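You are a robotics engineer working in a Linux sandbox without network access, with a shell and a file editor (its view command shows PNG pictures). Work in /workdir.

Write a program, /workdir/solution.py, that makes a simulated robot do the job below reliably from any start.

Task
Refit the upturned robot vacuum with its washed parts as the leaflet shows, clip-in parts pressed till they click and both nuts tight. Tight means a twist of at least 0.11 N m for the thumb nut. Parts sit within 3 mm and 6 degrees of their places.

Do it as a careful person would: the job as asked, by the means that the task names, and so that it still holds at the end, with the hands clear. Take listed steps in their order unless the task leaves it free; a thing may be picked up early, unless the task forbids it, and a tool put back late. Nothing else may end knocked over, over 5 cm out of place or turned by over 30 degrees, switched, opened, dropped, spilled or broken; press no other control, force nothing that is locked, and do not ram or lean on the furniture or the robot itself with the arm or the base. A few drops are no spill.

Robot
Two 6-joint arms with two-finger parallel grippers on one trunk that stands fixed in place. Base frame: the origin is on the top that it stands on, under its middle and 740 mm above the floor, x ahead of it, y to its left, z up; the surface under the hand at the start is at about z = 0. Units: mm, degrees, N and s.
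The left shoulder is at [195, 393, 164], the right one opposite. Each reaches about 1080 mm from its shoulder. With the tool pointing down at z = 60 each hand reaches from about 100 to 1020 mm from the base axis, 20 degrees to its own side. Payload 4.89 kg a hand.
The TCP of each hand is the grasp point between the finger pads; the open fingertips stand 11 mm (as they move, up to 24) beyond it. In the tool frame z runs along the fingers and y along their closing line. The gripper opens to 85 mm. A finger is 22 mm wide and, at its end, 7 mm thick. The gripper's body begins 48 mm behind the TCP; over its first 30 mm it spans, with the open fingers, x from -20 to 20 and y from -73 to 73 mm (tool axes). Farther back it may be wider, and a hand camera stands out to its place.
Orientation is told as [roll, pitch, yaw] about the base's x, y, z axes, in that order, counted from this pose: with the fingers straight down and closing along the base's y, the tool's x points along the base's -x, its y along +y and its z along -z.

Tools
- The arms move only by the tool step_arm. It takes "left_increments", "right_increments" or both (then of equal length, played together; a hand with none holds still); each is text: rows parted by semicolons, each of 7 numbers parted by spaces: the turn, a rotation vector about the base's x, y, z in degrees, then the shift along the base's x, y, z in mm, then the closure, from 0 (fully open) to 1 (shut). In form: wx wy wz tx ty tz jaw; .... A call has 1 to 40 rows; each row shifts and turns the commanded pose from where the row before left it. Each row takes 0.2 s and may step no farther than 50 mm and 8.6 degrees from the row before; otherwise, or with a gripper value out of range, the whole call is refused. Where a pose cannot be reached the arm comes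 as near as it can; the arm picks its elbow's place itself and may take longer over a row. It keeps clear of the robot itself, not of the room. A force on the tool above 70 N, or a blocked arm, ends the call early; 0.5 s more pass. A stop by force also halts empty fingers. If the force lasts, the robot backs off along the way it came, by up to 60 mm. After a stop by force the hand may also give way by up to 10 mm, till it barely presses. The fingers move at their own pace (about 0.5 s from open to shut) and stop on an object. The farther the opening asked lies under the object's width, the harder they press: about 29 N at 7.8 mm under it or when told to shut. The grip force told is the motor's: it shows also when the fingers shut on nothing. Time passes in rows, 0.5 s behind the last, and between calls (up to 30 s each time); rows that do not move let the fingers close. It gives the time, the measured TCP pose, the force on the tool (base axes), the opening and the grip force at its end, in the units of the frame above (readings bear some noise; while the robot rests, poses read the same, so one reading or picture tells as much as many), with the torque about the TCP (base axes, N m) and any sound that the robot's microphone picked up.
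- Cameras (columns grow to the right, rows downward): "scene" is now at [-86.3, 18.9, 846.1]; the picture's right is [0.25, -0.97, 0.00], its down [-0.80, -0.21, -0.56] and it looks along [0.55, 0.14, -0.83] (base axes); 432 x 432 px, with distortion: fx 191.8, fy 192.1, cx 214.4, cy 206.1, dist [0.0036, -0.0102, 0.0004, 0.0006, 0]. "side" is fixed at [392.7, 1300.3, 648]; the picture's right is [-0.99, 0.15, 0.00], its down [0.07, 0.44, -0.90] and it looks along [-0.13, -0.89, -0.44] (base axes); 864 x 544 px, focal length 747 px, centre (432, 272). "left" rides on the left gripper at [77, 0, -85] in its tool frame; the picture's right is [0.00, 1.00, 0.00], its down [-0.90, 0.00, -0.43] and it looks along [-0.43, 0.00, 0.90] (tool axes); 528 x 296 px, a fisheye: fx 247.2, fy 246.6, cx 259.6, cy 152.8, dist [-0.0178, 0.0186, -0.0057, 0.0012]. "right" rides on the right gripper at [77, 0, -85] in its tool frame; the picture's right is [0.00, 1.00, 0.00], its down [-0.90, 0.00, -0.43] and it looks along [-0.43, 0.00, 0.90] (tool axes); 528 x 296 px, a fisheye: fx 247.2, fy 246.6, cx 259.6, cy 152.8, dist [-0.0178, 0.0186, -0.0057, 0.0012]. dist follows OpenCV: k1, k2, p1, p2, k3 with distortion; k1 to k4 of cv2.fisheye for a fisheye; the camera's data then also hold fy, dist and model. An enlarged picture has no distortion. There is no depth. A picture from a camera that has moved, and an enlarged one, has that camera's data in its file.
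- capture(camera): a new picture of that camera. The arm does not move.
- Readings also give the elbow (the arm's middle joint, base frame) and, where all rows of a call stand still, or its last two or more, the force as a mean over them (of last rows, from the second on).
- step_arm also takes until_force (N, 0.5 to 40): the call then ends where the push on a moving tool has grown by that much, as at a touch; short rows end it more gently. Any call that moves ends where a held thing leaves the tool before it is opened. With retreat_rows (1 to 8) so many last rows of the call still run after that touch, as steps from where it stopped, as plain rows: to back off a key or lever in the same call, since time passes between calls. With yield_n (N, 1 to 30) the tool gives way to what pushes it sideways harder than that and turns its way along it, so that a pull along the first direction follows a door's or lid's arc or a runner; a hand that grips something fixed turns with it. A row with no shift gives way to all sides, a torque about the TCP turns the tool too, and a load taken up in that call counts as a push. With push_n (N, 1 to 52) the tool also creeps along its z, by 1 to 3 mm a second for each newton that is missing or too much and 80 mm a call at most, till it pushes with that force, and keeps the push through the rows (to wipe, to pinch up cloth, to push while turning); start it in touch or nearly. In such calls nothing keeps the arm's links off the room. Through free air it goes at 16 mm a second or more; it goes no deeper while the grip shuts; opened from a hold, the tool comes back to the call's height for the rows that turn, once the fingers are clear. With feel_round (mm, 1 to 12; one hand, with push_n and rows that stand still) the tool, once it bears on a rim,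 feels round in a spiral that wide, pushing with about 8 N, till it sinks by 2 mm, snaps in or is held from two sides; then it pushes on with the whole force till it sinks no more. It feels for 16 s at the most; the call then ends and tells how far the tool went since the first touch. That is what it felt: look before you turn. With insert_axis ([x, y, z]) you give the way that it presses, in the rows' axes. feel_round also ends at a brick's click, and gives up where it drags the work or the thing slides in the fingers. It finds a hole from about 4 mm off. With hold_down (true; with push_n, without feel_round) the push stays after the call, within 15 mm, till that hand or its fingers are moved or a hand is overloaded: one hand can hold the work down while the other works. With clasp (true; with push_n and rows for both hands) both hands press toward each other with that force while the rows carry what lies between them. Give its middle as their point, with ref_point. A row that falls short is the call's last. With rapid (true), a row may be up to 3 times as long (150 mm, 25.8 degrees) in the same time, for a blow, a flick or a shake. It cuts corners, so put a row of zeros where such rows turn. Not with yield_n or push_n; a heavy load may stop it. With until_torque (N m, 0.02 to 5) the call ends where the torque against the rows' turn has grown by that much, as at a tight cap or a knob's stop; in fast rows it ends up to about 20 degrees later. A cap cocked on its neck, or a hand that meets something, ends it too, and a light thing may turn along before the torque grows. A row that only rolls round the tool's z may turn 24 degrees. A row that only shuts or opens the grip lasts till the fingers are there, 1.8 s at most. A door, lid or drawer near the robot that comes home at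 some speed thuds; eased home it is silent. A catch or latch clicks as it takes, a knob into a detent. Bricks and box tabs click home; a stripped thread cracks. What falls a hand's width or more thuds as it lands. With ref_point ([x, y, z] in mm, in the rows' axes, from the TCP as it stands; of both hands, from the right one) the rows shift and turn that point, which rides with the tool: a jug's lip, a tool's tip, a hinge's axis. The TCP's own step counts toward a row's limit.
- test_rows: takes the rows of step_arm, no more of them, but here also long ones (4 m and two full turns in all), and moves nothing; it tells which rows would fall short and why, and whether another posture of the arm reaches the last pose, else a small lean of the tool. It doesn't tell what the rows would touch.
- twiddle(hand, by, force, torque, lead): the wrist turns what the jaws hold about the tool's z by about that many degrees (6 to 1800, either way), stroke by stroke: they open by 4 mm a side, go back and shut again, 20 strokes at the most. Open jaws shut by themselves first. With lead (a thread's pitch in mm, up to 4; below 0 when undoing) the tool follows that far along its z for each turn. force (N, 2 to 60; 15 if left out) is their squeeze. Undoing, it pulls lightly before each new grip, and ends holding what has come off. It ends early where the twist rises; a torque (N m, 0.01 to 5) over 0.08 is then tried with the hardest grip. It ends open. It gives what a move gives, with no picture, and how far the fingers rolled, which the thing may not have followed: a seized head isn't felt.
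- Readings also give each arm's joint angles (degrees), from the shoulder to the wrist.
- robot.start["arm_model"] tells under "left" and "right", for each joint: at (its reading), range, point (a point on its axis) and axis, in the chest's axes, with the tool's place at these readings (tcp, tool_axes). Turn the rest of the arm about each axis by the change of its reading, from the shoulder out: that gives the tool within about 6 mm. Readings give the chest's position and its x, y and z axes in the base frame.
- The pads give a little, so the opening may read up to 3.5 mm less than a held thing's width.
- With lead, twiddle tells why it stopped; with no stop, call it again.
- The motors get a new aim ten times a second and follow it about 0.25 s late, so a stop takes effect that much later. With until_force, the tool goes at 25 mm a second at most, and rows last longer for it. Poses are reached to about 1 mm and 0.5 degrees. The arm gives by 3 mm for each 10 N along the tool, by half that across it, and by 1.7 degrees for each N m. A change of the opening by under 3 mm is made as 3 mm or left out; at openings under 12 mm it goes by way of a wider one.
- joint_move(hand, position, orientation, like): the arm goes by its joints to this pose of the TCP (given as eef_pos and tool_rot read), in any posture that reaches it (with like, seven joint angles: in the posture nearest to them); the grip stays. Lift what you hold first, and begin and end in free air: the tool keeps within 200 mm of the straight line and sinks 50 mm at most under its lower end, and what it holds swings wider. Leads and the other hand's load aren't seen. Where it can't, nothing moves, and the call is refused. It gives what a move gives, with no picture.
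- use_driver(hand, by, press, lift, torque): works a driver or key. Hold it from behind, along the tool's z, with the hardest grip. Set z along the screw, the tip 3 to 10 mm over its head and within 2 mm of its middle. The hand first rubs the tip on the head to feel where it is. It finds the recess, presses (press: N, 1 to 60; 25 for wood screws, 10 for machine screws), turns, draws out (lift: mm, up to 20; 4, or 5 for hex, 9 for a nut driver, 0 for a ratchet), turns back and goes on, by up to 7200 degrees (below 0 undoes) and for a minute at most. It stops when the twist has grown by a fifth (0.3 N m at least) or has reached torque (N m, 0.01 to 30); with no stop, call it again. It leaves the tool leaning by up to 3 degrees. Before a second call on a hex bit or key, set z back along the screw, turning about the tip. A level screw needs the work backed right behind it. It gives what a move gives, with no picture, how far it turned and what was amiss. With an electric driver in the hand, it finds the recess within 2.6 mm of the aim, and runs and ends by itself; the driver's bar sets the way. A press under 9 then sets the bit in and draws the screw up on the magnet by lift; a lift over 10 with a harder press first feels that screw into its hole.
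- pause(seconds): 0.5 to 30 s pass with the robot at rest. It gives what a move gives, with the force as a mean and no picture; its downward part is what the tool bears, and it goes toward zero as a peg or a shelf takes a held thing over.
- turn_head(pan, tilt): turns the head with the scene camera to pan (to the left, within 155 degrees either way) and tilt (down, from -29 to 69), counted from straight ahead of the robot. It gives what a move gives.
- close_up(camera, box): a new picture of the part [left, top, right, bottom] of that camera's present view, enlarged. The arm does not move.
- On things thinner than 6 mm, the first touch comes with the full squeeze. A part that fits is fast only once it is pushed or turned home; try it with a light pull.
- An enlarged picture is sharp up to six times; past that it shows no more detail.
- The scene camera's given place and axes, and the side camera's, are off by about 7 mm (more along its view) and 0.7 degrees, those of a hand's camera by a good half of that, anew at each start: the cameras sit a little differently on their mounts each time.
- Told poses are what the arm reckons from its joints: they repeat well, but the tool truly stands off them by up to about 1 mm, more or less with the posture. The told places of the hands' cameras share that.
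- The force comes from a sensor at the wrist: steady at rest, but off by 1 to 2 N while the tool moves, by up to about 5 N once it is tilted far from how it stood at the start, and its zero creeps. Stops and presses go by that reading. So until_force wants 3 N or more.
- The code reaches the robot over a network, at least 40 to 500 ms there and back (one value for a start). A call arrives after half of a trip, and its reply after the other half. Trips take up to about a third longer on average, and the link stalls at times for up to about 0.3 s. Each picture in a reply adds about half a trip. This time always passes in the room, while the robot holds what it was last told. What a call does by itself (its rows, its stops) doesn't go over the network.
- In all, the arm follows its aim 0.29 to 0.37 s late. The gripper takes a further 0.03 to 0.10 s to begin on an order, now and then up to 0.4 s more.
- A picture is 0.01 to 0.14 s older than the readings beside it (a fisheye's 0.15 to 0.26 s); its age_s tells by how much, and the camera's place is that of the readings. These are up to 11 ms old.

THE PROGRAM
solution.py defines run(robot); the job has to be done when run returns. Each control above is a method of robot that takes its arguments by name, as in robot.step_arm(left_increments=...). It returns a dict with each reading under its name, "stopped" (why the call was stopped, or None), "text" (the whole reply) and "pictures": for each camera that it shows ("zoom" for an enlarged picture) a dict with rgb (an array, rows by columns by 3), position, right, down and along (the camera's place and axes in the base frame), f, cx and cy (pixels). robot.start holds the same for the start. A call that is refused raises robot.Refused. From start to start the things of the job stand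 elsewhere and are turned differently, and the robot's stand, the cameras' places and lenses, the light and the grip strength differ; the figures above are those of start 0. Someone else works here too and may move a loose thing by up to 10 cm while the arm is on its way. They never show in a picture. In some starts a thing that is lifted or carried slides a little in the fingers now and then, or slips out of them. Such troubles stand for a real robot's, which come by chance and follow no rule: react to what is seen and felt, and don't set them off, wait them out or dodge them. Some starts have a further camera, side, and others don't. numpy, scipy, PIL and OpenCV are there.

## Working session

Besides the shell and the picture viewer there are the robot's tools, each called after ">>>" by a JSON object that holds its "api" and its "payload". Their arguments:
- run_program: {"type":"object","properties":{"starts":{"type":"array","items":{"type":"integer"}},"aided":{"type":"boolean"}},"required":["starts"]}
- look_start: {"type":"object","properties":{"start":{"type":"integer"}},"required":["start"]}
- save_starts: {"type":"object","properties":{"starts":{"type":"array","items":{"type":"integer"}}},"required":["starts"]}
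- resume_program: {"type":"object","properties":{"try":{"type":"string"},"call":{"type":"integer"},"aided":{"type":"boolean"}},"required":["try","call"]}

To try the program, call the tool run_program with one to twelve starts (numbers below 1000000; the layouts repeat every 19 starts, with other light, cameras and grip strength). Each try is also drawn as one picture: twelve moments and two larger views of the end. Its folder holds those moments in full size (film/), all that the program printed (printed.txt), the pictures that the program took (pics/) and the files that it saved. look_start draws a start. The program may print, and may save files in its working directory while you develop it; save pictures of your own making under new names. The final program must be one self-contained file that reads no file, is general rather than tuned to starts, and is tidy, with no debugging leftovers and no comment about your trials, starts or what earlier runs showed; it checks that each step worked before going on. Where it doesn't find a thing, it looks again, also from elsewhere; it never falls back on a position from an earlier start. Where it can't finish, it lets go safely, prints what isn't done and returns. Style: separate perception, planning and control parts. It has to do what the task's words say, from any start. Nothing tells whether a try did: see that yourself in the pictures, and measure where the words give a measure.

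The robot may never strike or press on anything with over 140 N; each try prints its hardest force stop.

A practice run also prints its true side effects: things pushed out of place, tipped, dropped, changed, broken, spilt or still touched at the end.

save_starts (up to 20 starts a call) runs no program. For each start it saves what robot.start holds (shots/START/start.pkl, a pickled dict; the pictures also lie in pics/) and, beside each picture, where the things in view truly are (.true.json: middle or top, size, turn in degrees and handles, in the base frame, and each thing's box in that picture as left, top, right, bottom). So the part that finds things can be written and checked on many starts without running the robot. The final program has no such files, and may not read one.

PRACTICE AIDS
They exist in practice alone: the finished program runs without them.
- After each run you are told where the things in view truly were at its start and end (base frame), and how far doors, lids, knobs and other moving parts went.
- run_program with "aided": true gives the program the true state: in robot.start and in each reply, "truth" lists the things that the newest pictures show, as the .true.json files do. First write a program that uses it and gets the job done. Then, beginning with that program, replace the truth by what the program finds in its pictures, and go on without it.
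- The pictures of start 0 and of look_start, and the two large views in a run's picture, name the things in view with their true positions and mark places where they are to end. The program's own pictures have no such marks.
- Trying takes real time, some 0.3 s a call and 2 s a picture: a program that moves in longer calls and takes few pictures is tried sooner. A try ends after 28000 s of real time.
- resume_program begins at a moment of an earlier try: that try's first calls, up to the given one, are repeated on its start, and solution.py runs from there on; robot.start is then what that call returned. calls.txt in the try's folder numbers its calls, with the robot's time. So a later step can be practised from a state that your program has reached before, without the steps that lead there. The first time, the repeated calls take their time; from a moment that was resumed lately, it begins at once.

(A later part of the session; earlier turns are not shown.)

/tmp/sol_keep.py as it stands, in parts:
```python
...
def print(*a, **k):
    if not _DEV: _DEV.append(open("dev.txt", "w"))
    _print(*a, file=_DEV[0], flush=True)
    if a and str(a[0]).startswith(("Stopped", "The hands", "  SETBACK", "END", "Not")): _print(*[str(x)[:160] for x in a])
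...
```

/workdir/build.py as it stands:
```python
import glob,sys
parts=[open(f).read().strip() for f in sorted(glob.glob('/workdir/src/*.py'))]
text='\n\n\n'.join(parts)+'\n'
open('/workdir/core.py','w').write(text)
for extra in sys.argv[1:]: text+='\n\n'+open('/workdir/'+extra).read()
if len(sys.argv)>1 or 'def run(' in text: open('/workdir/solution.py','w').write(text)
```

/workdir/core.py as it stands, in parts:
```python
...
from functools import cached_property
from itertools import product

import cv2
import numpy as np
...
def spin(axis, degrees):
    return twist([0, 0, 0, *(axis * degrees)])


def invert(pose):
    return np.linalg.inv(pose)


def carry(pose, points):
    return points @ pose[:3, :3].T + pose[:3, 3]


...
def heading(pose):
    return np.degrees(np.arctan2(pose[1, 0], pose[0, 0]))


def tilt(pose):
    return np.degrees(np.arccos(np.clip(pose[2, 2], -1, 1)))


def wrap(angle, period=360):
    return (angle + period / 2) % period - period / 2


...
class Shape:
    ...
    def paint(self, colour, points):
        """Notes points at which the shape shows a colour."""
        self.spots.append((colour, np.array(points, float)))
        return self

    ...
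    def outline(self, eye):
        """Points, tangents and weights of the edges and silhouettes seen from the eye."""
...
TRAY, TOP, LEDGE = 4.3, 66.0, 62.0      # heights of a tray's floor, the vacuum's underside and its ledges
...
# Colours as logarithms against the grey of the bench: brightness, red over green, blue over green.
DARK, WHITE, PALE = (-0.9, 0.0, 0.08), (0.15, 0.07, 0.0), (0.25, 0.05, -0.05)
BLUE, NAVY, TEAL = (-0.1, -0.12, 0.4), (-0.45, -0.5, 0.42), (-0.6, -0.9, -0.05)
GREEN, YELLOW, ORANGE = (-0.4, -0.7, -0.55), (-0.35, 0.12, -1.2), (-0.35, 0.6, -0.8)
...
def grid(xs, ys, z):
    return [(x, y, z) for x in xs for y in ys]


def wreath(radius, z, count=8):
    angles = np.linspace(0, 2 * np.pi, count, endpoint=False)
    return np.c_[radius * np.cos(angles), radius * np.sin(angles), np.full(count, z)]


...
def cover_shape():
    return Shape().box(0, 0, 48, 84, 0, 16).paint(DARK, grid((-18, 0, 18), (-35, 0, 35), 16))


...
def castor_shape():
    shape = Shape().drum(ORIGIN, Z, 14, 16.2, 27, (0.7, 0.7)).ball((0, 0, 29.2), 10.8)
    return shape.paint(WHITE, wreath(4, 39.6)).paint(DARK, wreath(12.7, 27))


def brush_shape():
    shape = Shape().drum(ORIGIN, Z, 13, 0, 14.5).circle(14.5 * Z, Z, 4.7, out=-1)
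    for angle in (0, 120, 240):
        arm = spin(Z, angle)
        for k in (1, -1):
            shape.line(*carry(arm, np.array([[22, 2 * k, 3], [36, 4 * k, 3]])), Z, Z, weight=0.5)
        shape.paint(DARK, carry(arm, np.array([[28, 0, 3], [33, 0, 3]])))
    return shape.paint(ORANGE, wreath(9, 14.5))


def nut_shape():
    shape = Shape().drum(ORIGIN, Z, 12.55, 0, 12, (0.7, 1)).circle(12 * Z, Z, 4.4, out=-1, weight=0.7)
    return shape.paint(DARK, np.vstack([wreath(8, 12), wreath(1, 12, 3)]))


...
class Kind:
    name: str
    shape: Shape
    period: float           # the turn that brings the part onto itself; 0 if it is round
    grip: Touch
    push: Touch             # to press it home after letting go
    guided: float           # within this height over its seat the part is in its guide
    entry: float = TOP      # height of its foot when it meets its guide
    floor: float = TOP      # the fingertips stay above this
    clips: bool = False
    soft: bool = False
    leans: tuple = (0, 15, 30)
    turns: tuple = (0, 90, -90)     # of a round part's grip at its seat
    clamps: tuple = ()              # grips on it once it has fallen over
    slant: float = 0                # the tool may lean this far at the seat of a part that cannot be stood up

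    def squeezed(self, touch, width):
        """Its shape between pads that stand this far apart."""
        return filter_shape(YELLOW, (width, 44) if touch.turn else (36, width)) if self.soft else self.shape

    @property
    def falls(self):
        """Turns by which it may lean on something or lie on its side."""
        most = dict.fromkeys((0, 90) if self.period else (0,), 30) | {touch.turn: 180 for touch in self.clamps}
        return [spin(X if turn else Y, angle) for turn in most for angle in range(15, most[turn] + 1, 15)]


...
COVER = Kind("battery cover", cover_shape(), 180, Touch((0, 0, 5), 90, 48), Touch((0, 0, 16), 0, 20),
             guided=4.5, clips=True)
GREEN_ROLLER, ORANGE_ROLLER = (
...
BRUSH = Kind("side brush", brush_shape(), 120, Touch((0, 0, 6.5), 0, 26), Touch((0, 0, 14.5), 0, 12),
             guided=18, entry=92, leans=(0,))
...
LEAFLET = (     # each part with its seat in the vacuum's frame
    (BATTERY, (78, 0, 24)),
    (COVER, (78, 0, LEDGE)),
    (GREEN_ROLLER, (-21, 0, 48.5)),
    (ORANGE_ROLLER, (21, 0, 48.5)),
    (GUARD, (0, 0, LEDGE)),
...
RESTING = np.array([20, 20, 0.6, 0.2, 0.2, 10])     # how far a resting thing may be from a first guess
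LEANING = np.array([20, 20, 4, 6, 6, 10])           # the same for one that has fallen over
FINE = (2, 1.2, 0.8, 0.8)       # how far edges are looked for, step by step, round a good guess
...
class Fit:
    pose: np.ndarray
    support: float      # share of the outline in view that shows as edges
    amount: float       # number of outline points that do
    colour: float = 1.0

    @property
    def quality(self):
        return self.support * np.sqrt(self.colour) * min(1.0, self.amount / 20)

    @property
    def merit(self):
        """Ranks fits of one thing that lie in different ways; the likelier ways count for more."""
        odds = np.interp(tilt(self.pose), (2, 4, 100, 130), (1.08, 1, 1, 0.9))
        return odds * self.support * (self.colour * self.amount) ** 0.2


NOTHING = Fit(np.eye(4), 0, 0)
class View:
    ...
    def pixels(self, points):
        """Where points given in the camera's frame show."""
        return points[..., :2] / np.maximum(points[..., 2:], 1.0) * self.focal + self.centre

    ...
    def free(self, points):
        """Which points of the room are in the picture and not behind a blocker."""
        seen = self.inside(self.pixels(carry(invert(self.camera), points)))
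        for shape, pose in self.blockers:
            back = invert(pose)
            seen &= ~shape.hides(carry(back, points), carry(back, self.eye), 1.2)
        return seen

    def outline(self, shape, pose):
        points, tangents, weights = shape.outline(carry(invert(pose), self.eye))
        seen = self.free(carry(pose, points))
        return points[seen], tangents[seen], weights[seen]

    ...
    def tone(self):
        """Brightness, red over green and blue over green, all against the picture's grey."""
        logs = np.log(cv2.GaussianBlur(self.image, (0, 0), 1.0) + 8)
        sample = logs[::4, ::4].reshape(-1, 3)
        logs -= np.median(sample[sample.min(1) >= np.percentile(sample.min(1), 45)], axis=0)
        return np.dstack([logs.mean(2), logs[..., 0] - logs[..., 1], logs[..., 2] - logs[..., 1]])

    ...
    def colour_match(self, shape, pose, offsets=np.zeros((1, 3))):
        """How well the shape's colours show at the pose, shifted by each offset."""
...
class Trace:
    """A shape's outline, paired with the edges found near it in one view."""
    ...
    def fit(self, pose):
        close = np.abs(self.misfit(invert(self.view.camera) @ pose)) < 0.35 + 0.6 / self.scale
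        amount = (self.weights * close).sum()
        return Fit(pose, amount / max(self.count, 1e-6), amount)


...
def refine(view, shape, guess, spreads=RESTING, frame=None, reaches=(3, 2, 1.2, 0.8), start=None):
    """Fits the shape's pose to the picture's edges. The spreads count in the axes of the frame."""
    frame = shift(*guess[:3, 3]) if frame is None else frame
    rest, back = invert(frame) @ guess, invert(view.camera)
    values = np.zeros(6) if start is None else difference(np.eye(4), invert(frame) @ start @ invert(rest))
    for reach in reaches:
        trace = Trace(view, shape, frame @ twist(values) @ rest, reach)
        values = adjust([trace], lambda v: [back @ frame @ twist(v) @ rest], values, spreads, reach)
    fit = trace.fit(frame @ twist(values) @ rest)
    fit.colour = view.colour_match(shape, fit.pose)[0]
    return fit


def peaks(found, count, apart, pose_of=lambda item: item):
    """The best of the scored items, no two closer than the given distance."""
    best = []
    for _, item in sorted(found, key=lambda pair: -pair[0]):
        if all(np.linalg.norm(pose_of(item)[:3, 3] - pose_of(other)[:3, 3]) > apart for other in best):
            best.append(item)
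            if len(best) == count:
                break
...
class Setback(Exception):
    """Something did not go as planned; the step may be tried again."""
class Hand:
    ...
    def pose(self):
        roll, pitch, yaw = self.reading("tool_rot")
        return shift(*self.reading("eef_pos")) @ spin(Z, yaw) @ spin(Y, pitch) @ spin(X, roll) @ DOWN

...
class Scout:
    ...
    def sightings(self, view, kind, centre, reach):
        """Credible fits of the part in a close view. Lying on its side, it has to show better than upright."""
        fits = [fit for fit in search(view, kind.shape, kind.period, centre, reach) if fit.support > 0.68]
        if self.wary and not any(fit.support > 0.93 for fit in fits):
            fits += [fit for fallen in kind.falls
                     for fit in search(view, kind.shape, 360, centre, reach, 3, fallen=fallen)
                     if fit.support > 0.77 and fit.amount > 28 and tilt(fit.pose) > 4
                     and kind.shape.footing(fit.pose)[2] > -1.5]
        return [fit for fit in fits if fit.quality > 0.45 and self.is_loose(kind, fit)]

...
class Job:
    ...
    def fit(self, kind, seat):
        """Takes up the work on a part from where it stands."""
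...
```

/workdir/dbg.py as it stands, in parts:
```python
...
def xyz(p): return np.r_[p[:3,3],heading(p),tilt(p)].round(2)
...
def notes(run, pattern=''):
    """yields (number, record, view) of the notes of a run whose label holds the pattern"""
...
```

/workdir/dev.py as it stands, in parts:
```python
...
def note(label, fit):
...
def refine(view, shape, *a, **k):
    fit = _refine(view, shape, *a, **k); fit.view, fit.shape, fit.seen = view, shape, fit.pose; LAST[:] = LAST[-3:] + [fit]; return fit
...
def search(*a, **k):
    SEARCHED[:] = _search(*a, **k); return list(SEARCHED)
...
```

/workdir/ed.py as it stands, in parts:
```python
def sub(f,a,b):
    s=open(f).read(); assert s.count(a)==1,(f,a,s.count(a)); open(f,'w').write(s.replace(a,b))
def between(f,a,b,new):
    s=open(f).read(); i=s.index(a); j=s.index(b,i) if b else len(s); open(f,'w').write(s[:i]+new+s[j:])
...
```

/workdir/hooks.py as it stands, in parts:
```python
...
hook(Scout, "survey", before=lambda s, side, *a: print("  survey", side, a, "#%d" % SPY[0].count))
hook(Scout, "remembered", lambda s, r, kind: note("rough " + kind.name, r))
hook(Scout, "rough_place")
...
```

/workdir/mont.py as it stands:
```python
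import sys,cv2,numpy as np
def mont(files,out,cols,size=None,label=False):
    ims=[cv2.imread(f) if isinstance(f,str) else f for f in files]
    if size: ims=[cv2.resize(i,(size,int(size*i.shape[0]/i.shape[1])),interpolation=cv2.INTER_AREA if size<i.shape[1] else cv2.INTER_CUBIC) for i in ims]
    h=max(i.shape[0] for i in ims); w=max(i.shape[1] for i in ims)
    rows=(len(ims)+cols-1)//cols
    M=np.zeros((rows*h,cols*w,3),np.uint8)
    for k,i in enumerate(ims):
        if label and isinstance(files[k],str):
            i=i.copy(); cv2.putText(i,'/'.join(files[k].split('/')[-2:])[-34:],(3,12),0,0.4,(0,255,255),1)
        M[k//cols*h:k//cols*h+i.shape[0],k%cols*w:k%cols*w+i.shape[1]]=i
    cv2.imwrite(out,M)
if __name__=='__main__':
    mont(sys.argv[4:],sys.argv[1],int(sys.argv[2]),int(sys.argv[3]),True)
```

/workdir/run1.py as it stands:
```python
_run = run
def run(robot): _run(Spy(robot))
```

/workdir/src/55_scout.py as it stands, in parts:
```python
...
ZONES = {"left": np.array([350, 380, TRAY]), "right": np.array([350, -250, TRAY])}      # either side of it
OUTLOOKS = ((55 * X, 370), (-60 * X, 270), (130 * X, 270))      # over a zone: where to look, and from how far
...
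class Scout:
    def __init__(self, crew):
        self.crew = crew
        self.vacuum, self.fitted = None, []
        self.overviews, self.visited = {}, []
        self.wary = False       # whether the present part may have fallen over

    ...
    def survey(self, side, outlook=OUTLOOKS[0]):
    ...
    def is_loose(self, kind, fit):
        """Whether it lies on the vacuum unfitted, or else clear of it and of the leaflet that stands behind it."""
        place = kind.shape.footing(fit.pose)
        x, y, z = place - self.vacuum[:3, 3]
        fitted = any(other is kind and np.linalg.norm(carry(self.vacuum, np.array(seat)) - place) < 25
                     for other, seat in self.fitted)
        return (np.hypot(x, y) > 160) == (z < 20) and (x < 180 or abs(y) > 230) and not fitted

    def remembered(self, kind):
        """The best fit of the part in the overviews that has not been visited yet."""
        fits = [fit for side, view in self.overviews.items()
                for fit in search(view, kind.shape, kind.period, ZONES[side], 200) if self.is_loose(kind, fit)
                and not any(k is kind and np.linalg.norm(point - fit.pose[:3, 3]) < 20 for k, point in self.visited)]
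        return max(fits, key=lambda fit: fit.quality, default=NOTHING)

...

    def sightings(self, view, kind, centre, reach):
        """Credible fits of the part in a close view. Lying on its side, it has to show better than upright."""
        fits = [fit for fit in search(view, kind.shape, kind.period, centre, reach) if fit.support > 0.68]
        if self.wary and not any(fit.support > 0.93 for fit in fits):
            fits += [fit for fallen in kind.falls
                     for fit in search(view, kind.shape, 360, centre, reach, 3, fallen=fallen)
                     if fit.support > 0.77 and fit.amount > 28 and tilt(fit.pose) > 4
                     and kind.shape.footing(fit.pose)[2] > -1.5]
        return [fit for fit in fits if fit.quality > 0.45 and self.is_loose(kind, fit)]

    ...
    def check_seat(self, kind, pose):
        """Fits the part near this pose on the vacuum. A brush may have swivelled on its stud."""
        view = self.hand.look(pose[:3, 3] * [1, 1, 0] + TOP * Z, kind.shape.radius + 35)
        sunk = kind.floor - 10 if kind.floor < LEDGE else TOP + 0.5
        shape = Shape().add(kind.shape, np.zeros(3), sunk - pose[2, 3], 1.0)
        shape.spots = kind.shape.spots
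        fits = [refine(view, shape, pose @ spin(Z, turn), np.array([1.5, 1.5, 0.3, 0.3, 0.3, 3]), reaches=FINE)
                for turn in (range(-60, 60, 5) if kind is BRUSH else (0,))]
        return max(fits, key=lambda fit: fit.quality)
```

```bash
cd /workdir && cat > t_tone.py <<'E'
from dbg import *
from multiprocessing import Pool
import collections
K={k.name:k for k,_ in LEAFLET}
def job(run):
    out=[]; N=list(notes(run,'^(spot|rough|gripped) '))
    for i,(n,r,v) in enumerate(N):
        what,name=r['label'].split(' ',1)
        if what=='gripped': continue
        nxt=[x for x in N[i+1:i+4] if x[1]['label']=='gripped '+name]
        if not nxt or np.linalg.norm(nxt[0][1]['pose'][:3,3]-r['pose'][:3,3])>10 or r['pose'][2,3]>15 or tilt(r['pose'])>4: continue
        k=K[name]; p=r['pose']
        t=Trace(v,k.shape,p,.8); f=t.fit(p); c=v.colour_match(k.shape,p)[0]
        share=t.count/k.shape.outline(carry(invert(p),v.eye))[2].sum()
        tones=collections.defaultdict(list)
        for col,spots in k.shape.spots:
            pts=carry(p,spots); pts=pts[v.free(pts)]
            px=v.pixels(carry(invert(v.camera),pts)).astype(int); tones[col]+=list(v.tone[px[:,1],px[:,0]])
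        out.append((name,what,f.support,c,share,{col:np.median(a,0) for col,a in tones.items() if a}))
    return out
if __name__=='__main__':
    with Pool(2) as p: R=sum(p.map(job,sorted(glob.glob('runs/029_start*')+glob.glob('runs/020_start*'))),[])
    for name in K:
        for what in ('rough','spot'):
            a=[r for r in R if r[0]==name and r[1]==what]
            q=[r[2]*np.sqrt(r[3]) for r in a]; q2=[r[2]*np.sqrt(r[3]*r[4]) for r in a]
            print('%-15s %-5s n=%d q %s q2 %s'%(name,what,len(a),np.percentile(q,[0,10,50]),np.percentile(q2,[0,10,50])),end=' ')
            for col in dict.fromkeys(c for c,_ in K[name].shape.spots):
                t=np.array([r[5][col] for r in a if col in r[5]]); print('|',col,np.percentile(t[:,0],[0,50,100]),np.median(t[:,1:],0),end='')
            print()
E
time python3 t_tone.py
```

```text
battery pack    rough n=24 q [0.63 0.75 0.82] q2 [0.59 0.7  0.82] | (-0.1, -0.12, 0.4) [-0.33 -0.06  0.27] [-0.21  0.43]
battery pack    spot  n=25 q [0.58 0.61 0.71] q2 [0.58 0.61 0.71] | (-0.1, -0.12, 0.4) [-0.33 -0.23 -0.11] [-0.35  0.48]
battery cover   rough n=11 q [0.57 0.6  0.67] q2 [0.57 0.6  0.67] | (-0.9, 0.0, 0.08) [-0.85 -0.67 -0.46] [0.01 0.05]
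battery cover   spot  n=22 q [0.77 0.77 0.89] q2 [0.74 0.77 0.89] | (-0.9, 0.0, 0.08) [-0.97 -0.79 -0.64] [0.03 0.03]
green roller    rough n=22 q [0.49 0.62 0.83] q2 [0.49 0.62 0.83] | (-0.4, -0.7, -0.55) [-0.63 -0.4  -0.23] [-0.73 -0.51]
green roller    spot  n=23 q [0.77 0.83 0.85] q2 [0.74 0.83 0.85] | (-0.4, -0.7, -0.55) [-0.71 -0.58 -0.45] [-0.73 -0.55]
orange roller   rough n=23 q [0.53 0.56 0.72] q2 [0.53 0.56 0.72] | (-0.35, 0.6, -0.8) [-0.58 -0.32 -0.14] [ 0.6  -0.74]
orange roller   spot  n=23 q [0.74 0.76 0.81] q2 [0.74 0.76 0.81] | (-0.35, 0.6, -0.8) [-0.73 -0.63 -0.51] [ 0.64 -0.81]
roller guard    rough n=23 q [0.46 0.53 0.71] q2 [0.46 0.52 0.7 ] | (-0.6, -0.9, -0.05) [-0.44 -0.36 -0.17] [-0.62 -0.02]
roller guard    spot  n=23 q [0.72 0.8  0.85] q2 [0.7  0.79 0.83] | (-0.6, -0.9, -0.05) [-0.91 -0.73 -0.58] [-0.81 -0.06]
drive module    rough n=35 q [0.49 0.55 0.63] q2 [0.49 0.55 0.63] | (-0.9, 0.0, 0.08) [-0.96 -0.67 -0.27] [0.01 0.04]
drive module    spot  n=53 q [0.65 0.67 0.74] q2 [0.56 0.66 0.74] | (-0.9, 0.0, 0.08) [-1.18 -0.85 -0.46] [0.02 0.02]
dust cup        rough n=23 q [0.57 0.61 0.69] q2 [0.55 0.56 0.67] | (-0.05, -0.1, 0.08) [-0.19  0.15  0.31] [-0.1   0.09]| (-0.8, -0.13, 0.11) [-1.11 -0.7  -0.54] [-0.13  0.12]
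dust cup        spot  n=22 q [0.81 0.82 0.85] q2 [0.81 0.82 0.85] | (-0.05, -0.1, 0.08) [-0.05  0.02  0.32] [-0.1   0.07]| (-0.8, -0.13, 0.11) [-0.79 -0.63 -0.57] [-0.13  0.11]
pleated filter  rough n=22 q [0.68 0.77 0.86] q2 [0.68 0.77 0.86] | (0.25, 0.05, -0.05) [0.09 0.4  0.47] [ 0.03 -0.01]
pleated filter  spot  n=22 q [0.63 0.71 0.8 ] q2 [0.63 0.71 0.8 ] | (0.25, 0.05, -0.05) [-0.27 -0.02  0.27] [ 0.02 -0.03]
foam filter     rough n=23 q [0.45 0.73 0.77] q2 [0.45 0.73 0.77] | (-0.35, 0.12, -1.2) [-0.32 -0.06  0.1 ] [ 0.14 -1.07]
foam filter     spot  n=23 q [0.87 0.91 0.95] q2 [0.87 0.91 0.95] | (-0.35, 0.12, -1.2) [-0.63 -0.45 -0.22] [ 0.16 -1.26]
dust lid        rough n=16 q [0.54 0.64 0.78] q2 [0.54 0.6  0.76] | (-0.65, 1.2, -0.3) [-0.61 -0.55 -0.52] [ 1.17 -0.31]
dust lid        spot  n=23 q [0.74 0.76 0.81] q2 [0.71 0.75 0.81] | (-0.65, 1.2, -0.3) [-1.06 -0.92 -0.59] [ 1.23 -0.37]
castor          rough n=19 q [0.51 0.58 0.63] q2 [0.51 0.58 0.63] | (0.15, 0.07, 0.0) [0.1  0.43 0.47] [ 0.03 -0.01]| (-0.9, 0.0, 0.08) [-0.5  -0.12  0.03] [0.   0.01]
castor          spot  n=20 q [0.62 0.65 0.75] q2 [0.62 0.65 0.75] | (0.15, 0.07, 0.0) [-0.3  -0.03  0.04] [ 0.05 -0.05]| (-0.9, 0.0, 0.08) [-1.45 -1.25 -1.05] [ 0.03 -0.03]
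side brush      rough n=39 q [0.55 0.56 0.8 ] q2 [0.55 0.56 0.79] | (-0.9, 0.0, 0.08) [-1.11 -0.7  -0.4 ] [0.   0.02]| (-0.35, 0.6, -0.8) [-0.51 -0.13  0.16] [ 0.42 -0.76]
side brush      spot  n=40 q [0.53 0.58 0.67] q2 [0.53 0.58 0.67] | (-0.9, 0.0, 0.08) [-1.48 -1.34 -0.14] [ 0.06 -0.01]| (-0.35, 0.6, -0.8) [-0.72 -0.61 -0.55] [ 0.49 -1.16]
thumb nut       rough n=32 q [0.46 0.52 0.67] q2 [0.46 0.52 0.67] | (-0.9, 0.0, 0.08) [-1.   -0.64 -0.43] [0.01 0.04]
thumb nut       spot  n=50 q [0.53 0.58 0.65] q2 [0.38 0.57 0.64] | (-0.9, 0.0, 0.08) [-1.34 -1.21 -0.92] [ 0.04 -0.  ]
mop disc        rough n=39 q [0.49 0.59 0.66] q2 [0.49 0.59 0.66] | (0.15, 0.07, 0.0) [0.25 0.47 0.58] [0.03 0.  ]
mop disc        spot  n=40 q [0.67 0.72 0.81] q2 [0.67 0.72 0.81] | (0.15, 0.07, 0.0) [-0.25  0.02  0.19] [ 0.05 -0.03]
mop pad         rough n=39 q [0.48 0.54 0.57] q2 [0.34 0.52 0.57] | (-0.45, -0.5, 0.42) [-0.46 -0.09 -0.02] [-0.35  0.38]
mop pad         spot  n=41 q [0.66 0.68 0.73] q2 [0.66 0.68 0.73] | (-0.45, -0.5, 0.42) [-0.63 -0.53 -0.07] [-0.33  0.36]
real	0m27.580s
user	0m42.318s
sys	0m5.791s
```

```bash
cd /workdir && cp -r src src_v5 && cat > e1.py <<'E'
from ed import *
sub(M,'''DARK, WHITE, PALE = (-0.9, 0.0, 0.08), (0.15, 0.07, 0.0), (0.25, 0.05, -0.05)
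''','''BLACK, DARK, WHITE, PALE = (-1.0, 0.03, 0.01), (-0.78, 0.02, 0.03), (0.15, 0.07, 0.0), (0.25, 0.05, -0.05)
''')
sub(M,'.paint(DARK, wreath(12.7, 27))','.paint(BLACK, wreath(12.7, 27))')
sub(M,'shape.paint(DARK, carry(arm','shape.paint(BLACK, carry(arm')
sub(M,'shape.paint(DARK, np.vstack([wreath(8, 12)','shape.paint(BLACK, np.vstack([wreath(8, 12)')
sub(M,'[36, 4 * k, 3]])), Z, Z, weight=0.5)','[36, 4 * k, 3]])), Z, Z)')
sub(M,'grid((-18, 0, 18), (-35, 0, 35), 16)','grid((-18, 0, 18), (-35, -18, 0, 18, 35), 16)')
sub(P,'''    colour: float = 1.0

    @property
    def quality(self):
        return self.support * np.sqrt(self.colour) * min(1.0, self.amount / 20)
''','''    colour: float = 1.0
    exposed: float = 1.0    # share of the outline that is in view

    @property
    def quality(self):
        return self.support * np.sqrt(self.colour * self.exposed) * min(1.0, self.amount / 20)
''')
sub(P,'''    fit.colour = view.colour_match(shape, fit.pose)[0]
    return fit
''','''    fit.colour = view.colour_match(shape, fit.pose)[0]
    fit.exposed = trace.count / max(shape.outline(carry(invert(fit.pose), view.eye))[2].sum(), trace.count, 1)
    return fit


def fit_seated(view, shape, pose, turns):
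    """Fits a shape whose place is known closely, beginning with each of these turns."""
    fits = [refine(view, shape, pose @ spin(Z, turn), np.array([1.5, 1.5, 0.3, 0.3, 0.3, 3]), reaches=FINE)
            for turn in turns]
    return max(fits, key=lambda fit: fit.quality)
''')
sub(S,'''        fits = [refine(view, shape, pose @ spin(Z, turn), np.array([1.5, 1.5, 0.3, 0.3, 0.3, 3]), reaches=FINE)
                for turn in (range(-60, 60, 5) if kind is BRUSH else (0,))]
        return max(fits, key=lambda fit: fit.quality)''','''        return fit_seated(view, shape, pose, range(-60, 60, 5) if kind is BRUSH else (0,))''')
sub(S,'''        if self.wary and not any(fit.support > 0.93 for fit in fits):
''','''        if kind is BRUSH:       # one edge of a tuft may be taken for the other
            fits = [fit_seated(view, kind.shape, fit.pose, (-12, 0, 12)) for fit in fits]
        if self.wary and not any(fit.support > 0.93 for fit in fits):
''')
between(S,'    def remembered(self, kind):','    def sightings(','''    def promise(self, kind, fit):
        """What a fit in an overview is worth: nothing if visited since, and less each time that it was followed."""
        def count(places):
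            return sum(other is kind and np.linalg.norm(point - fit.pose[:3, 3]) < 20 for other, point in places)

        return 0 if count(self.visited) or not self.is_loose(kind, fit) else fit.quality * 0.8 ** count(self.followed)

    def remembered(self, kind):
        """The most promising fit of the part in the overviews, after its promise."""
        fits = [fit for side, view in self.overviews.items()
                for fit in search(view, kind.shape, kind.period, ZONES[side], 200)]
        return max(((self.promise(kind, fit), fit) for fit in fits), key=itemgetter(0), default=(0, NOTHING))

    def rough_place(self, kind):
        promise, fit = self.remembered(kind)
        for outlook, side in product(OUTLOOKS, ZONES):
            if promise < 0.48:
                self.survey(side, outlook)
                promise, fit = max((promise, fit), self.remembered(kind), key=itemgetter(0))
        if promise < 0.3:
            raise Setback(f"the {kind.name} is not to be seen")
        self.followed.append((kind, fit.pose[:3, 3]))
        return fit.pose

''')
sub(S,'self.overviews, self.visited = {}, []','self.overviews, self.visited, self.followed = {}, [], []')
sub(G,'from itertools import product\n','from itertools import product\nfrom operator import itemgetter\n')
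sub('hooks.py','note("rough " + kind.name, r))','note("rough " + kind.name, r[1]))')
E
cat ed.py; python3 e1.py; python3 build.py dev.py hooks.py run1.py; grep -n -B2 -A3 "def sightings" src/55_scout.py; python3 t_tone.py | grep -E "cover|drive|castor|brush|nut"
cat > t_cov.py <<'E'
from dbg import *
for n,r,v in notes('runs/029_start40','(spot|rough|MISSED) battery cover'):
    f=refine(v,COVER.shape,r['pose'],LEANING if tilt(r['pose'])>4 else RESTING); print(n,r['label'][:6],xyz(f.pose),'s%.2f c%.2f e%.2f q%.2f'%(f.support,f.colour,f.exposed,f.quality))
    if n>60: break
E
python3 t_cov.py
```

```text
def sub(f,a,b):
    s=open(f).read(); assert s.count(a)==1,(f,a,s.count(a)); open(f,'w').write(s.replace(a,b))
def between(f,a,b,new):
    s=open(f).read(); i=s.index(a); j=s.index(b,i) if b else len(s); open(f,'w').write(s[:i]+new+s[j:])
G,M,P,L,C,S,J=['/workdir/src/'+n for n in ('10_geometry.py','20_models.py','30_perception.py','40_planning.py','50_control.py','55_scout.py','60_job.py')]
139-        return fit.pose
140-
141:    def sightings(self, view, kind, centre, reach):
142-        """Credible fits of the part in a close view. Lying on its side, it has to show better than upright."""
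143-        fits = [fit for fit in search(view, kind.shape, kind.period, centre, reach) if fit.support > 0.68]
144-        if kind is BRUSH:       # one edge of a tuft may be taken for the other
battery cover   rough n=11 q [0.63 0.67 0.73] q2 [0.63 0.67 0.73] | (-0.78, 0.02, 0.03) [-0.86 -0.67 -0.45] [0.01 0.05]
battery cover   spot  n=22 q [0.82 0.84 0.94] q2 [0.81 0.83 0.94] | (-0.78, 0.02, 0.03) [-0.97 -0.79 -0.64] [0.03 0.03]
drive module    rough n=35 q [0.53 0.6  0.69] q2 [0.53 0.6  0.69] | (-0.78, 0.02, 0.03) [-0.96 -0.67 -0.27] [0.01 0.04]
drive module    spot  n=53 q [0.67 0.73 0.79] q2 [0.62 0.72 0.79] | (-0.78, 0.02, 0.03) [-1.18 -0.85 -0.46] [0.02 0.02]
castor          rough n=19 q [0.51 0.59 0.63] q2 [0.51 0.59 0.63] | (0.15, 0.07, 0.0) [0.1  0.43 0.47] [ 0.03 -0.01]| (-1.0, 0.03, 0.01) [-0.5  -0.12  0.03] [0.   0.01]
castor          spot  n=20 q [0.66 0.68 0.76] q2 [0.66 0.68 0.76] | (0.15, 0.07, 0.0) [-0.3  -0.03  0.04] [ 0.05 -0.05]| (-1.0, 0.03, 0.01) [-1.45 -1.25 -1.05] [ 0.03 -0.03]
side brush      rough n=39 q [0.53 0.56 0.8 ] q2 [0.53 0.56 0.79] | (-1.0, 0.03, 0.01) [-1.11 -0.7  -0.4 ] [0.   0.02]| (-0.35, 0.6, -0.8) [-0.51 -0.13  0.16] [ 0.42 -0.76]
side brush      spot  n=40 q [0.51 0.58 0.75] q2 [0.51 0.58 0.75] | (-1.0, 0.03, 0.01) [-1.48 -1.34 -0.14] [ 0.06 -0.01]| (-0.35, 0.6, -0.8) [-0.72 -0.61 -0.55] [ 0.49 -1.16]
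thumb nut       rough n=32 q [0.42 0.48 0.63] q2 [0.42 0.48 0.63] | (-1.0, 0.03, 0.01) [-1.   -0.64 -0.43] [0.01 0.04]
thumb nut       spot  n=50 q [0.7  0.73 0.79] q2 [0.42 0.71 0.78] | (-1.0, 0.03, 0.01) [-1.34 -1.21 -0.92] [ 0.04 -0.  ]
8 rough  [ 526.85 -101.54    4.06   86.73    0.05] s0.78 c0.34 e0.60 q0.35
9 spot b [ 516.78 -101.16    2.8   177.54    0.08] s0.81 c0.27 e1.00 q0.42
10 MISSED [ 498.43 -136.36    2.32  177.73    0.06] s0.78 c0.26 e1.00 q0.39
11 rough  [214.   533.39   3.62   2.23   0.28] s0.60 c0.78 e1.00 q0.53
12 rough  [238.44 376.55   4.39  92.63   0.09] s0.64 c0.52 e1.00 q0.47
13 rough  [528.53 -96.93   4.39  84.92   0.03] s0.84 c0.34 e0.40 q0.31
14 spot b [ 515.03 -101.81    6.77  177.77    0.08] s0.82 c0.27 e1.00 q0.42
15 spot b [ 498.34 -139.72    3.03   -1.92    0.06] s0.91 c0.27 e1.00 q0.47
16 spot b [523.99 -20.13   4.41  -0.69   0.02] s0.72 c0.58 e0.38 q0.32
17 spot b [ 520.06 -100.83    3.32  175.18    0.02] s0.70 c0.42 e1.00 q0.46
18 spot b [ 499.62 -107.59    2.83  178.01    0.03] s0.84 c0.21 e0.99 q0.38
19 spot b [ 500.39 -140.59    2.14  177.64    0.1 ] s0.85 c0.24 e1.00 q0.42
20 spot b [ 499.8  -148.25    3.06  177.4     0.01] s0.75 c0.34 e1.00 q0.44
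21 spot b [ 398.29 -243.56    4.26  178.11    0.02] s0.98 c0.80 e0.17 q0.25
23 spot b [ 496.47 -188.22   19.84  176.07   15.58] s0.93 c0.17 e0.78 q0.34
24 spot b [521.02 -99.71   2.95  -2.43   0.04] s0.73 c0.28 e1.00 q0.38
25 spot b [ 498.35 -139.17    3.44  178.26    0.11] s0.91 c0.25 e1.00 q0.45
26 spot b [ 503.54 -126.61   11.46 -179.72   15.06] s0.71 c0.20 e1.00 q0.31
27 MISSED [483.02 -95.34  19.29  88.41  34.77] s0.87 c0.17 e0.44 q0.24
28 rough  [238.44 376.55   4.39  92.63   0.09] s0.64 c0.52 e1.00 q0.47
29 rough  [238.64 375.77   4.23  92.74   0.11] s0.71 c0.51 e1.00 q0.50
30 rough  [529.51 -97.12   4.31  83.81   0.02] s0.73 c0.35 e0.38 q0.26
31 spot b [ 513.25 -100.67   11.5   179.47    9.05] s0.88 c0.24 e1.00 q0.43
32 spot b [502.59 -80.93   4.1   87.58   0.05] s0.82 c0.34 e0.73 q0.41
33 spot b [ 515.25 -119.7     2.49  177.44    0.12] s0.83 c0.22 e0.90 q0.36
34 spot b [ 501.66 -153.88   14.26   -3.44    9.48] s0.92 c0.37 e1.00 q0.56
35 spot b [ 502.07 -138.07    4.1   177.51    0.13] s0.94 c0.31 e1.00 q0.52
37 spot b [ 500.13 -150.07    5.14  177.29    0.01] s0.82 c0.25 e1.00 q0.41
39 spot b [ 518.04 -145.94    5.29  177.23    0.02] s0.72 c0.40 e0.96 q0.45
40 spot b [ 518.88 -148.03    5.06  177.17    0.03] s0.73 c0.38 e0.79 q0.40
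41 spot b [ 500.69 -125.51   10.05  178.44   13.1 ] s0.84 c0.24 e1.00 q0.41
42 spot b [504.8  -38.33   4.33  86.45   0.02] s0.70 c0.80 e0.28 q0.23
43 MISSED [500.   -31.57  24.78  86.54  29.94] s0.52 c0.63 e1.00 q0.41
44 rough  [238.64 375.77   4.23  92.74   0.11] s0.71 c0.51 e1.00 q0.50
45 rough  [238.73 376.12   4.18  92.69   0.11] s0.67 c0.51 e1.00 q0.48
46 rough  [529.78 -97.69   4.34  83.2    0.03] s0.81 c0.36 e0.38 q0.30
47 spot b [517.22 -98.11   2.41 177.92   0.05] s0.78 c0.34 e1.00 q0.46
48 spot b [ 499.38 -154.29    4.35   -2.23    0.08] s0.85 c0.34 e1.00 q0.49
49 spot b [ 501.53 -125.52   12.88  177.4     5.83] s0.86 c0.21 e1.00 q0.40
50 spot b [ 500.52 -140.2     4.9   176.71    5.14] s0.90 c0.21 e1.00 q0.42
51 spot b [ 500.11 -142.22    3.94  177.15    0.  ] s0.94 c0.27 e0.79 q0.43
53 spot b [ 496.27 -185.13   14.    175.51    9.96] s0.88 c0.22 e0.64 q0.33
54 spot b [ 499.4  -149.36    5.43   -2.99    0.02] s0.73 c0.26 e1.00 q0.37
55 spot b [ 497.15 -186.5    21.03  176.76   26.25] s0.89 c0.20 e0.67 q0.32
56 spot b [ 499.16 -149.25    4.71  176.97    0.01] s0.74 c0.29 e1.00 q0.40
57 spot b [ 499.52 -150.1     5.24  177.01    0.02] s0.81 c0.23 e1.00 q0.39
58 spot b [ 500.7  -138.57    2.59   -2.73    0.02] s0.93 c0.26 e1.00 q0.47
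59 spot b [ 505.79 -136.01   13.44  175.48   28.1 ] s0.83 c0.21 e1.00 q0.38
60 MISSED [ 494.92 -203.23   21.53   82.92   29.18] s0.69 c0.19 e1.00 q0.30
61 rough  [238.73 376.12   4.18  92.69   0.11] s0.67 c0.51 e1.00 q0.48
```

```bash
cd /workdir && cat > e2.py <<'E'
from ed import *
sub(M,'BLACK, DARK, WHITE, PALE = (-1.0, 0.03, 0.01)','BLACK, DARK, WHITE, PALE = (-0.92, 0.03, 0.01)')
sub(M,'''    slant: float = 0 ''','''    proof: float = 0.45             # the quality at which a fit in a close view is believed
    slant: float = 0 ''')
sub(M,'''             guided=4.5, clips=True)''','''             guided=4.5, clips=True, proof=0.62)''')
sub(S,'if fit.quality > 0.45 and self.is_loose','if fit.quality > kind.proof and self.is_loose')
sub(S,'''"""The most promising fit of the part in the overviews, after its promise."""''','''"""The greatest promise that the overviews hold for the part, and its fit."""''')
E
python3 e2.py; python3 build.py dev.py hooks.py run1.py; python3 t_tone.py | grep -E "castor|brush|nut" | cut -c1-90
cat > t_brush.py <<'E'
from dbg import *
class S(Scout):
    def is_loose(s,*a): return True
s=S(None)
for run in sorted(glob.glob('runs/029_start*')+glob.glob('runs/020_start*')):
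    for n,r,v in notes(run,'spot side brush'):
        p=r['pose']
        best=max([refine(v,BRUSH.shape,p@spin(Z,t)) for t in range(-24,25,6)],key=lambda f:f.support)
        f=max(s.sightings(v,BRUSH,p[:3,3]*[1,1,0]+Z*(TRAY if p[2,3]<20 else p[2,3]),25),key=lambda f:f.merit)
        print('%.1f/%.1f/%.2f'%(wrap(heading(f.pose)-heading(best.pose),120),np.linalg.norm(f.pose[:3,3]-best.pose[:3,3]),f.quality),end='  ')
E
python3 t_brush.py; echo; grep -n -B12 -A8 "no hand reaches" runs/029_start39/dev.txt | cut -c1-160;  grep -n -B8 -A22 "does not reach" runs/029_start49/dev.txt | cut -c1-160
```

```text
castor          rough n=19 q [0.52 0.6  0.64] q2 [0.52 0.6  0.64] | (0.15, 0.07, 0.0) [0.1
castor          spot  n=20 q [0.64 0.66 0.75] q2 [0.64 0.66 0.75] | (0.15, 0.07, 0.0) [-0.
side brush      rough n=39 q [0.56 0.58 0.81] q2 [0.56 0.58 0.81] | (-0.92, 0.03, 0.01) [-
side brush      spot  n=40 q [0.54 0.59 0.72] q2 [0.54 0.59 0.72] | (-0.92, 0.03, 0.01) [-
thumb nut       rough n=32 q [0.44 0.51 0.66] q2 [0.44 0.51 0.66] | (-0.92, 0.03, 0.01) [-
thumb nut       spot  n=50 q [0.65 0.69 0.74] q2 [0.41 0.65 0.73] | (-0.92, 0.03, 0.01) [-
0.0/0.1/0.71  -0.0/0.1/0.74  -0.0/0.1/0.74  0.0/0.0/0.71  0.0/0.1/0.73  0.0/0.1/0.69  0.0/0.1/0.75  0.0/0.1/0.75  -0.0/0.1/0.72  -0.0/0.1/0.70  0.0/0.2/0.72  0.0/0.2/0.68  -0.0/0.0/0.84  -0.0/0.1/0.57  0.0/0.1/0.62  0.0/0.1/0.71  -0.0/0.0/0.85  0.0/0.1/0.74  0.0/0.1/0.73  -0.0/0.1/0.74  0.0/0.2/0.69  0.0/0.2/0.75  -0.0/0.1/0.76  -0.0/0.1/0.76  0.0/0.0/0.83  0.0/0.1/0.74  -0.0/0.1/0.73  -0.0/0.0/0.82  0.0/0.0/0.76  -0.0/0.0/0.73  -0.0/0.1/0.74  -0.0/0.0/0.76  -0.0/0.1/0.67  0.0/0.1/0.71  0.0/0.0/0.82  0.0/0.1/0.74  -0.0/0.1/0.71  0.0/0.1/0.70  -0.0/0.1/0.67  0.0/0.0/0.81  0.0/0.0/0.60  0.0/0.0/0.83  0.0/0.0/0.64  -0.0/0.0/0.80  0.0/0.0/0.73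  0.0/0.1/0.72  0.0/0.1/0.72  -0.0/0.1/0.76  
16-    feel 6 True #52 [ 0.  -7.1 -3.6 15.   0.  -0.1] [-0.5, -0.4, 0.7] 14.9
17-  pushed to 0.3
18-  [7] seated battery pack [437.1 100.1  24.2  -0.6] tilt 0.1 s0.89 n85 c0.47
19-   off [-0.13  0.22  0.16  0.04  0.08 -0.52]
20-== battery cover (78, 0, 62.0) #55 t=112
21-  [8] rough battery cover [226.5 323.7   4.8  92.5] tilt 0.2 s0.72 n49 c0.47
22-  [9] MISSED battery cover [240.4 333.6   4.7  92.4] tilt 0.0 s0.58 n45 c0.60
23-  [10] rough battery cover [200.7 478.3   4.9   2.2] tilt 0.1 s0.59 n48 c0.62
24-  survey left ((array([55.,  0.,  0.]), 370),) #59
25-  [11] rough battery cover [195.3 482.1   4.4   2.3] tilt 0.0 s0.73 n42 c0.65
26-  DRAG [195.3 482.1   4.4   2.3] [195.3 482.1   4.4   2.3]
27-  mount [ 2.87 -3.57  8.23  0.15  0.51  0.18] vacuum [359.8 100.4   0.   -0.1] strays 0.19 views 5
28:  SETBACK in take #136: no hand reaches the battery cover
29-  RECOVER [361.8 115.7 161.8 -99.7] t=182.9
30-  [12] trouble [0. 0. 0. 0.] tilt 0.0 s0.00 n0 c1.00
31-== battery cover (78, 0, 62.0) #139 t=189
32-  [13] rough battery cover [195.3 482.1   4.4   2.3] tilt 0.0 s0.73 n42 c0.65
33-    feel 3 True #166 [-229.8  371.5  -41.    -0.1   -0.1 -134.7] [-0.5, -0.1, 0.5] 14.4
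34-  DRAG [195.3 482.1   4.4   2.3] [253.2 484.4   4.4   2.3]
35-  [14] spot battery cover [247.  482.8   5.2   2.9] tilt 10.4 s0.90 n56 c0.75
36-  grip by right yaw -87 lean 18 #175
89-    feel 38 True #192 [-0.5  0.1  0.8  0.2  0.3 -0.1] [-1.4, -0.2, -1.2] 17.9
90-  lower -> True
91-== drive module (0, 112, 39.4) #195 t=431
92-  [36] rough drive module [229.9 439.6   3.9  -1.1] tilt 0.1 s0.67 n73 c0.54
93-  [37] spot drive module [227.5 441.8   4.8  -0.7] tilt 0.0 s0.77 n84 c0.80
94-  grip by right yaw -1 lean 15 #201
95-  [38] gripped drive module [227.3 442.2   4.9 179.1] tilt 0.4 s0.87 n37 c0.73
96-   width 17.9 grip 25.7 vs expected [ 0.46  0.19  0.05 -0.08  0.    0.27]
97:  SETBACK in line_up #207: the right hand does not reach the seat of the drive module
98-  RECOVER [233.8 442.   79.3 179.3] t=451.6
99-  [39] trouble [0. 0. 0. 0.] tilt 0.0 s0.00 n0 c1.00
100-  PUT BACK
101-  [40] held drive module [226.6 440.  113.1 179.1] tilt 0.6 s0.85 n36 c0.76
102-   slide [-0.11 -0.05 -0.05 -0.02 -0.01 -0.08] width 17.9 
103-  [41] put back [0. 0. 0. 0.] tilt 0.0 s0.00 n0 c1.00
104-== drive module (0, 112, 39.4) #214 t=457
105-  [42] held drive module [ 380.2  262.2  112.2 -179.9] tilt 0.1 s0.85 n36 c0.38
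106-   slide [ 0.03  0.01 -0.04 -0.    0.02 -0.11] width 17.9 
107-  [43] anchor [360.4 150.3   0.1   0.1] tilt 0.0 s0.88 n283 c0.80
108-    feel 6 True #224 [-0.1 -0.4 14.7  0.   0.  -0.1] [-0.7, 0.2, -4.3] 17.9
109-  HEARD #225 snap
110-    feel 38 True #225 [-0.3 -0.2  0.7  0.1  0.4  0. ] [-1.6, -1.1, -0.5] 17.9
111-  lower -> True
112-== dust cup (-94, 0, 24) #227 t=486
113-  [44] rough dust cup [471.5 -92.6   3.7   3.9] tilt 0.2 s0.89 n164 c0.79
114-  [45] spot dust cup [ 476.6 -100.7    4.3    3.9] tilt 0.1 s0.99 n165 c0.79
115-  grip by right yaw 4 lean 0 #231
116-  [46] gripped dust cup [ 475.9 -100.1    4.4 -176.2] tilt 0.3 s0.97 n117 c0.57
117-   width 6.0 grip 28.4 vs expected [ 0.54  0.08 -0.1   0.04 -0.02 -0.04]
118-  [47] held dust cup [ 286.6  150.7  111.9 -179.8] tilt 0.4 s0.93 n112 c0.48
119-   slide [ 0.32  0.13  0.13 -0.08 -0.28  0.  ] width 6.0 
```

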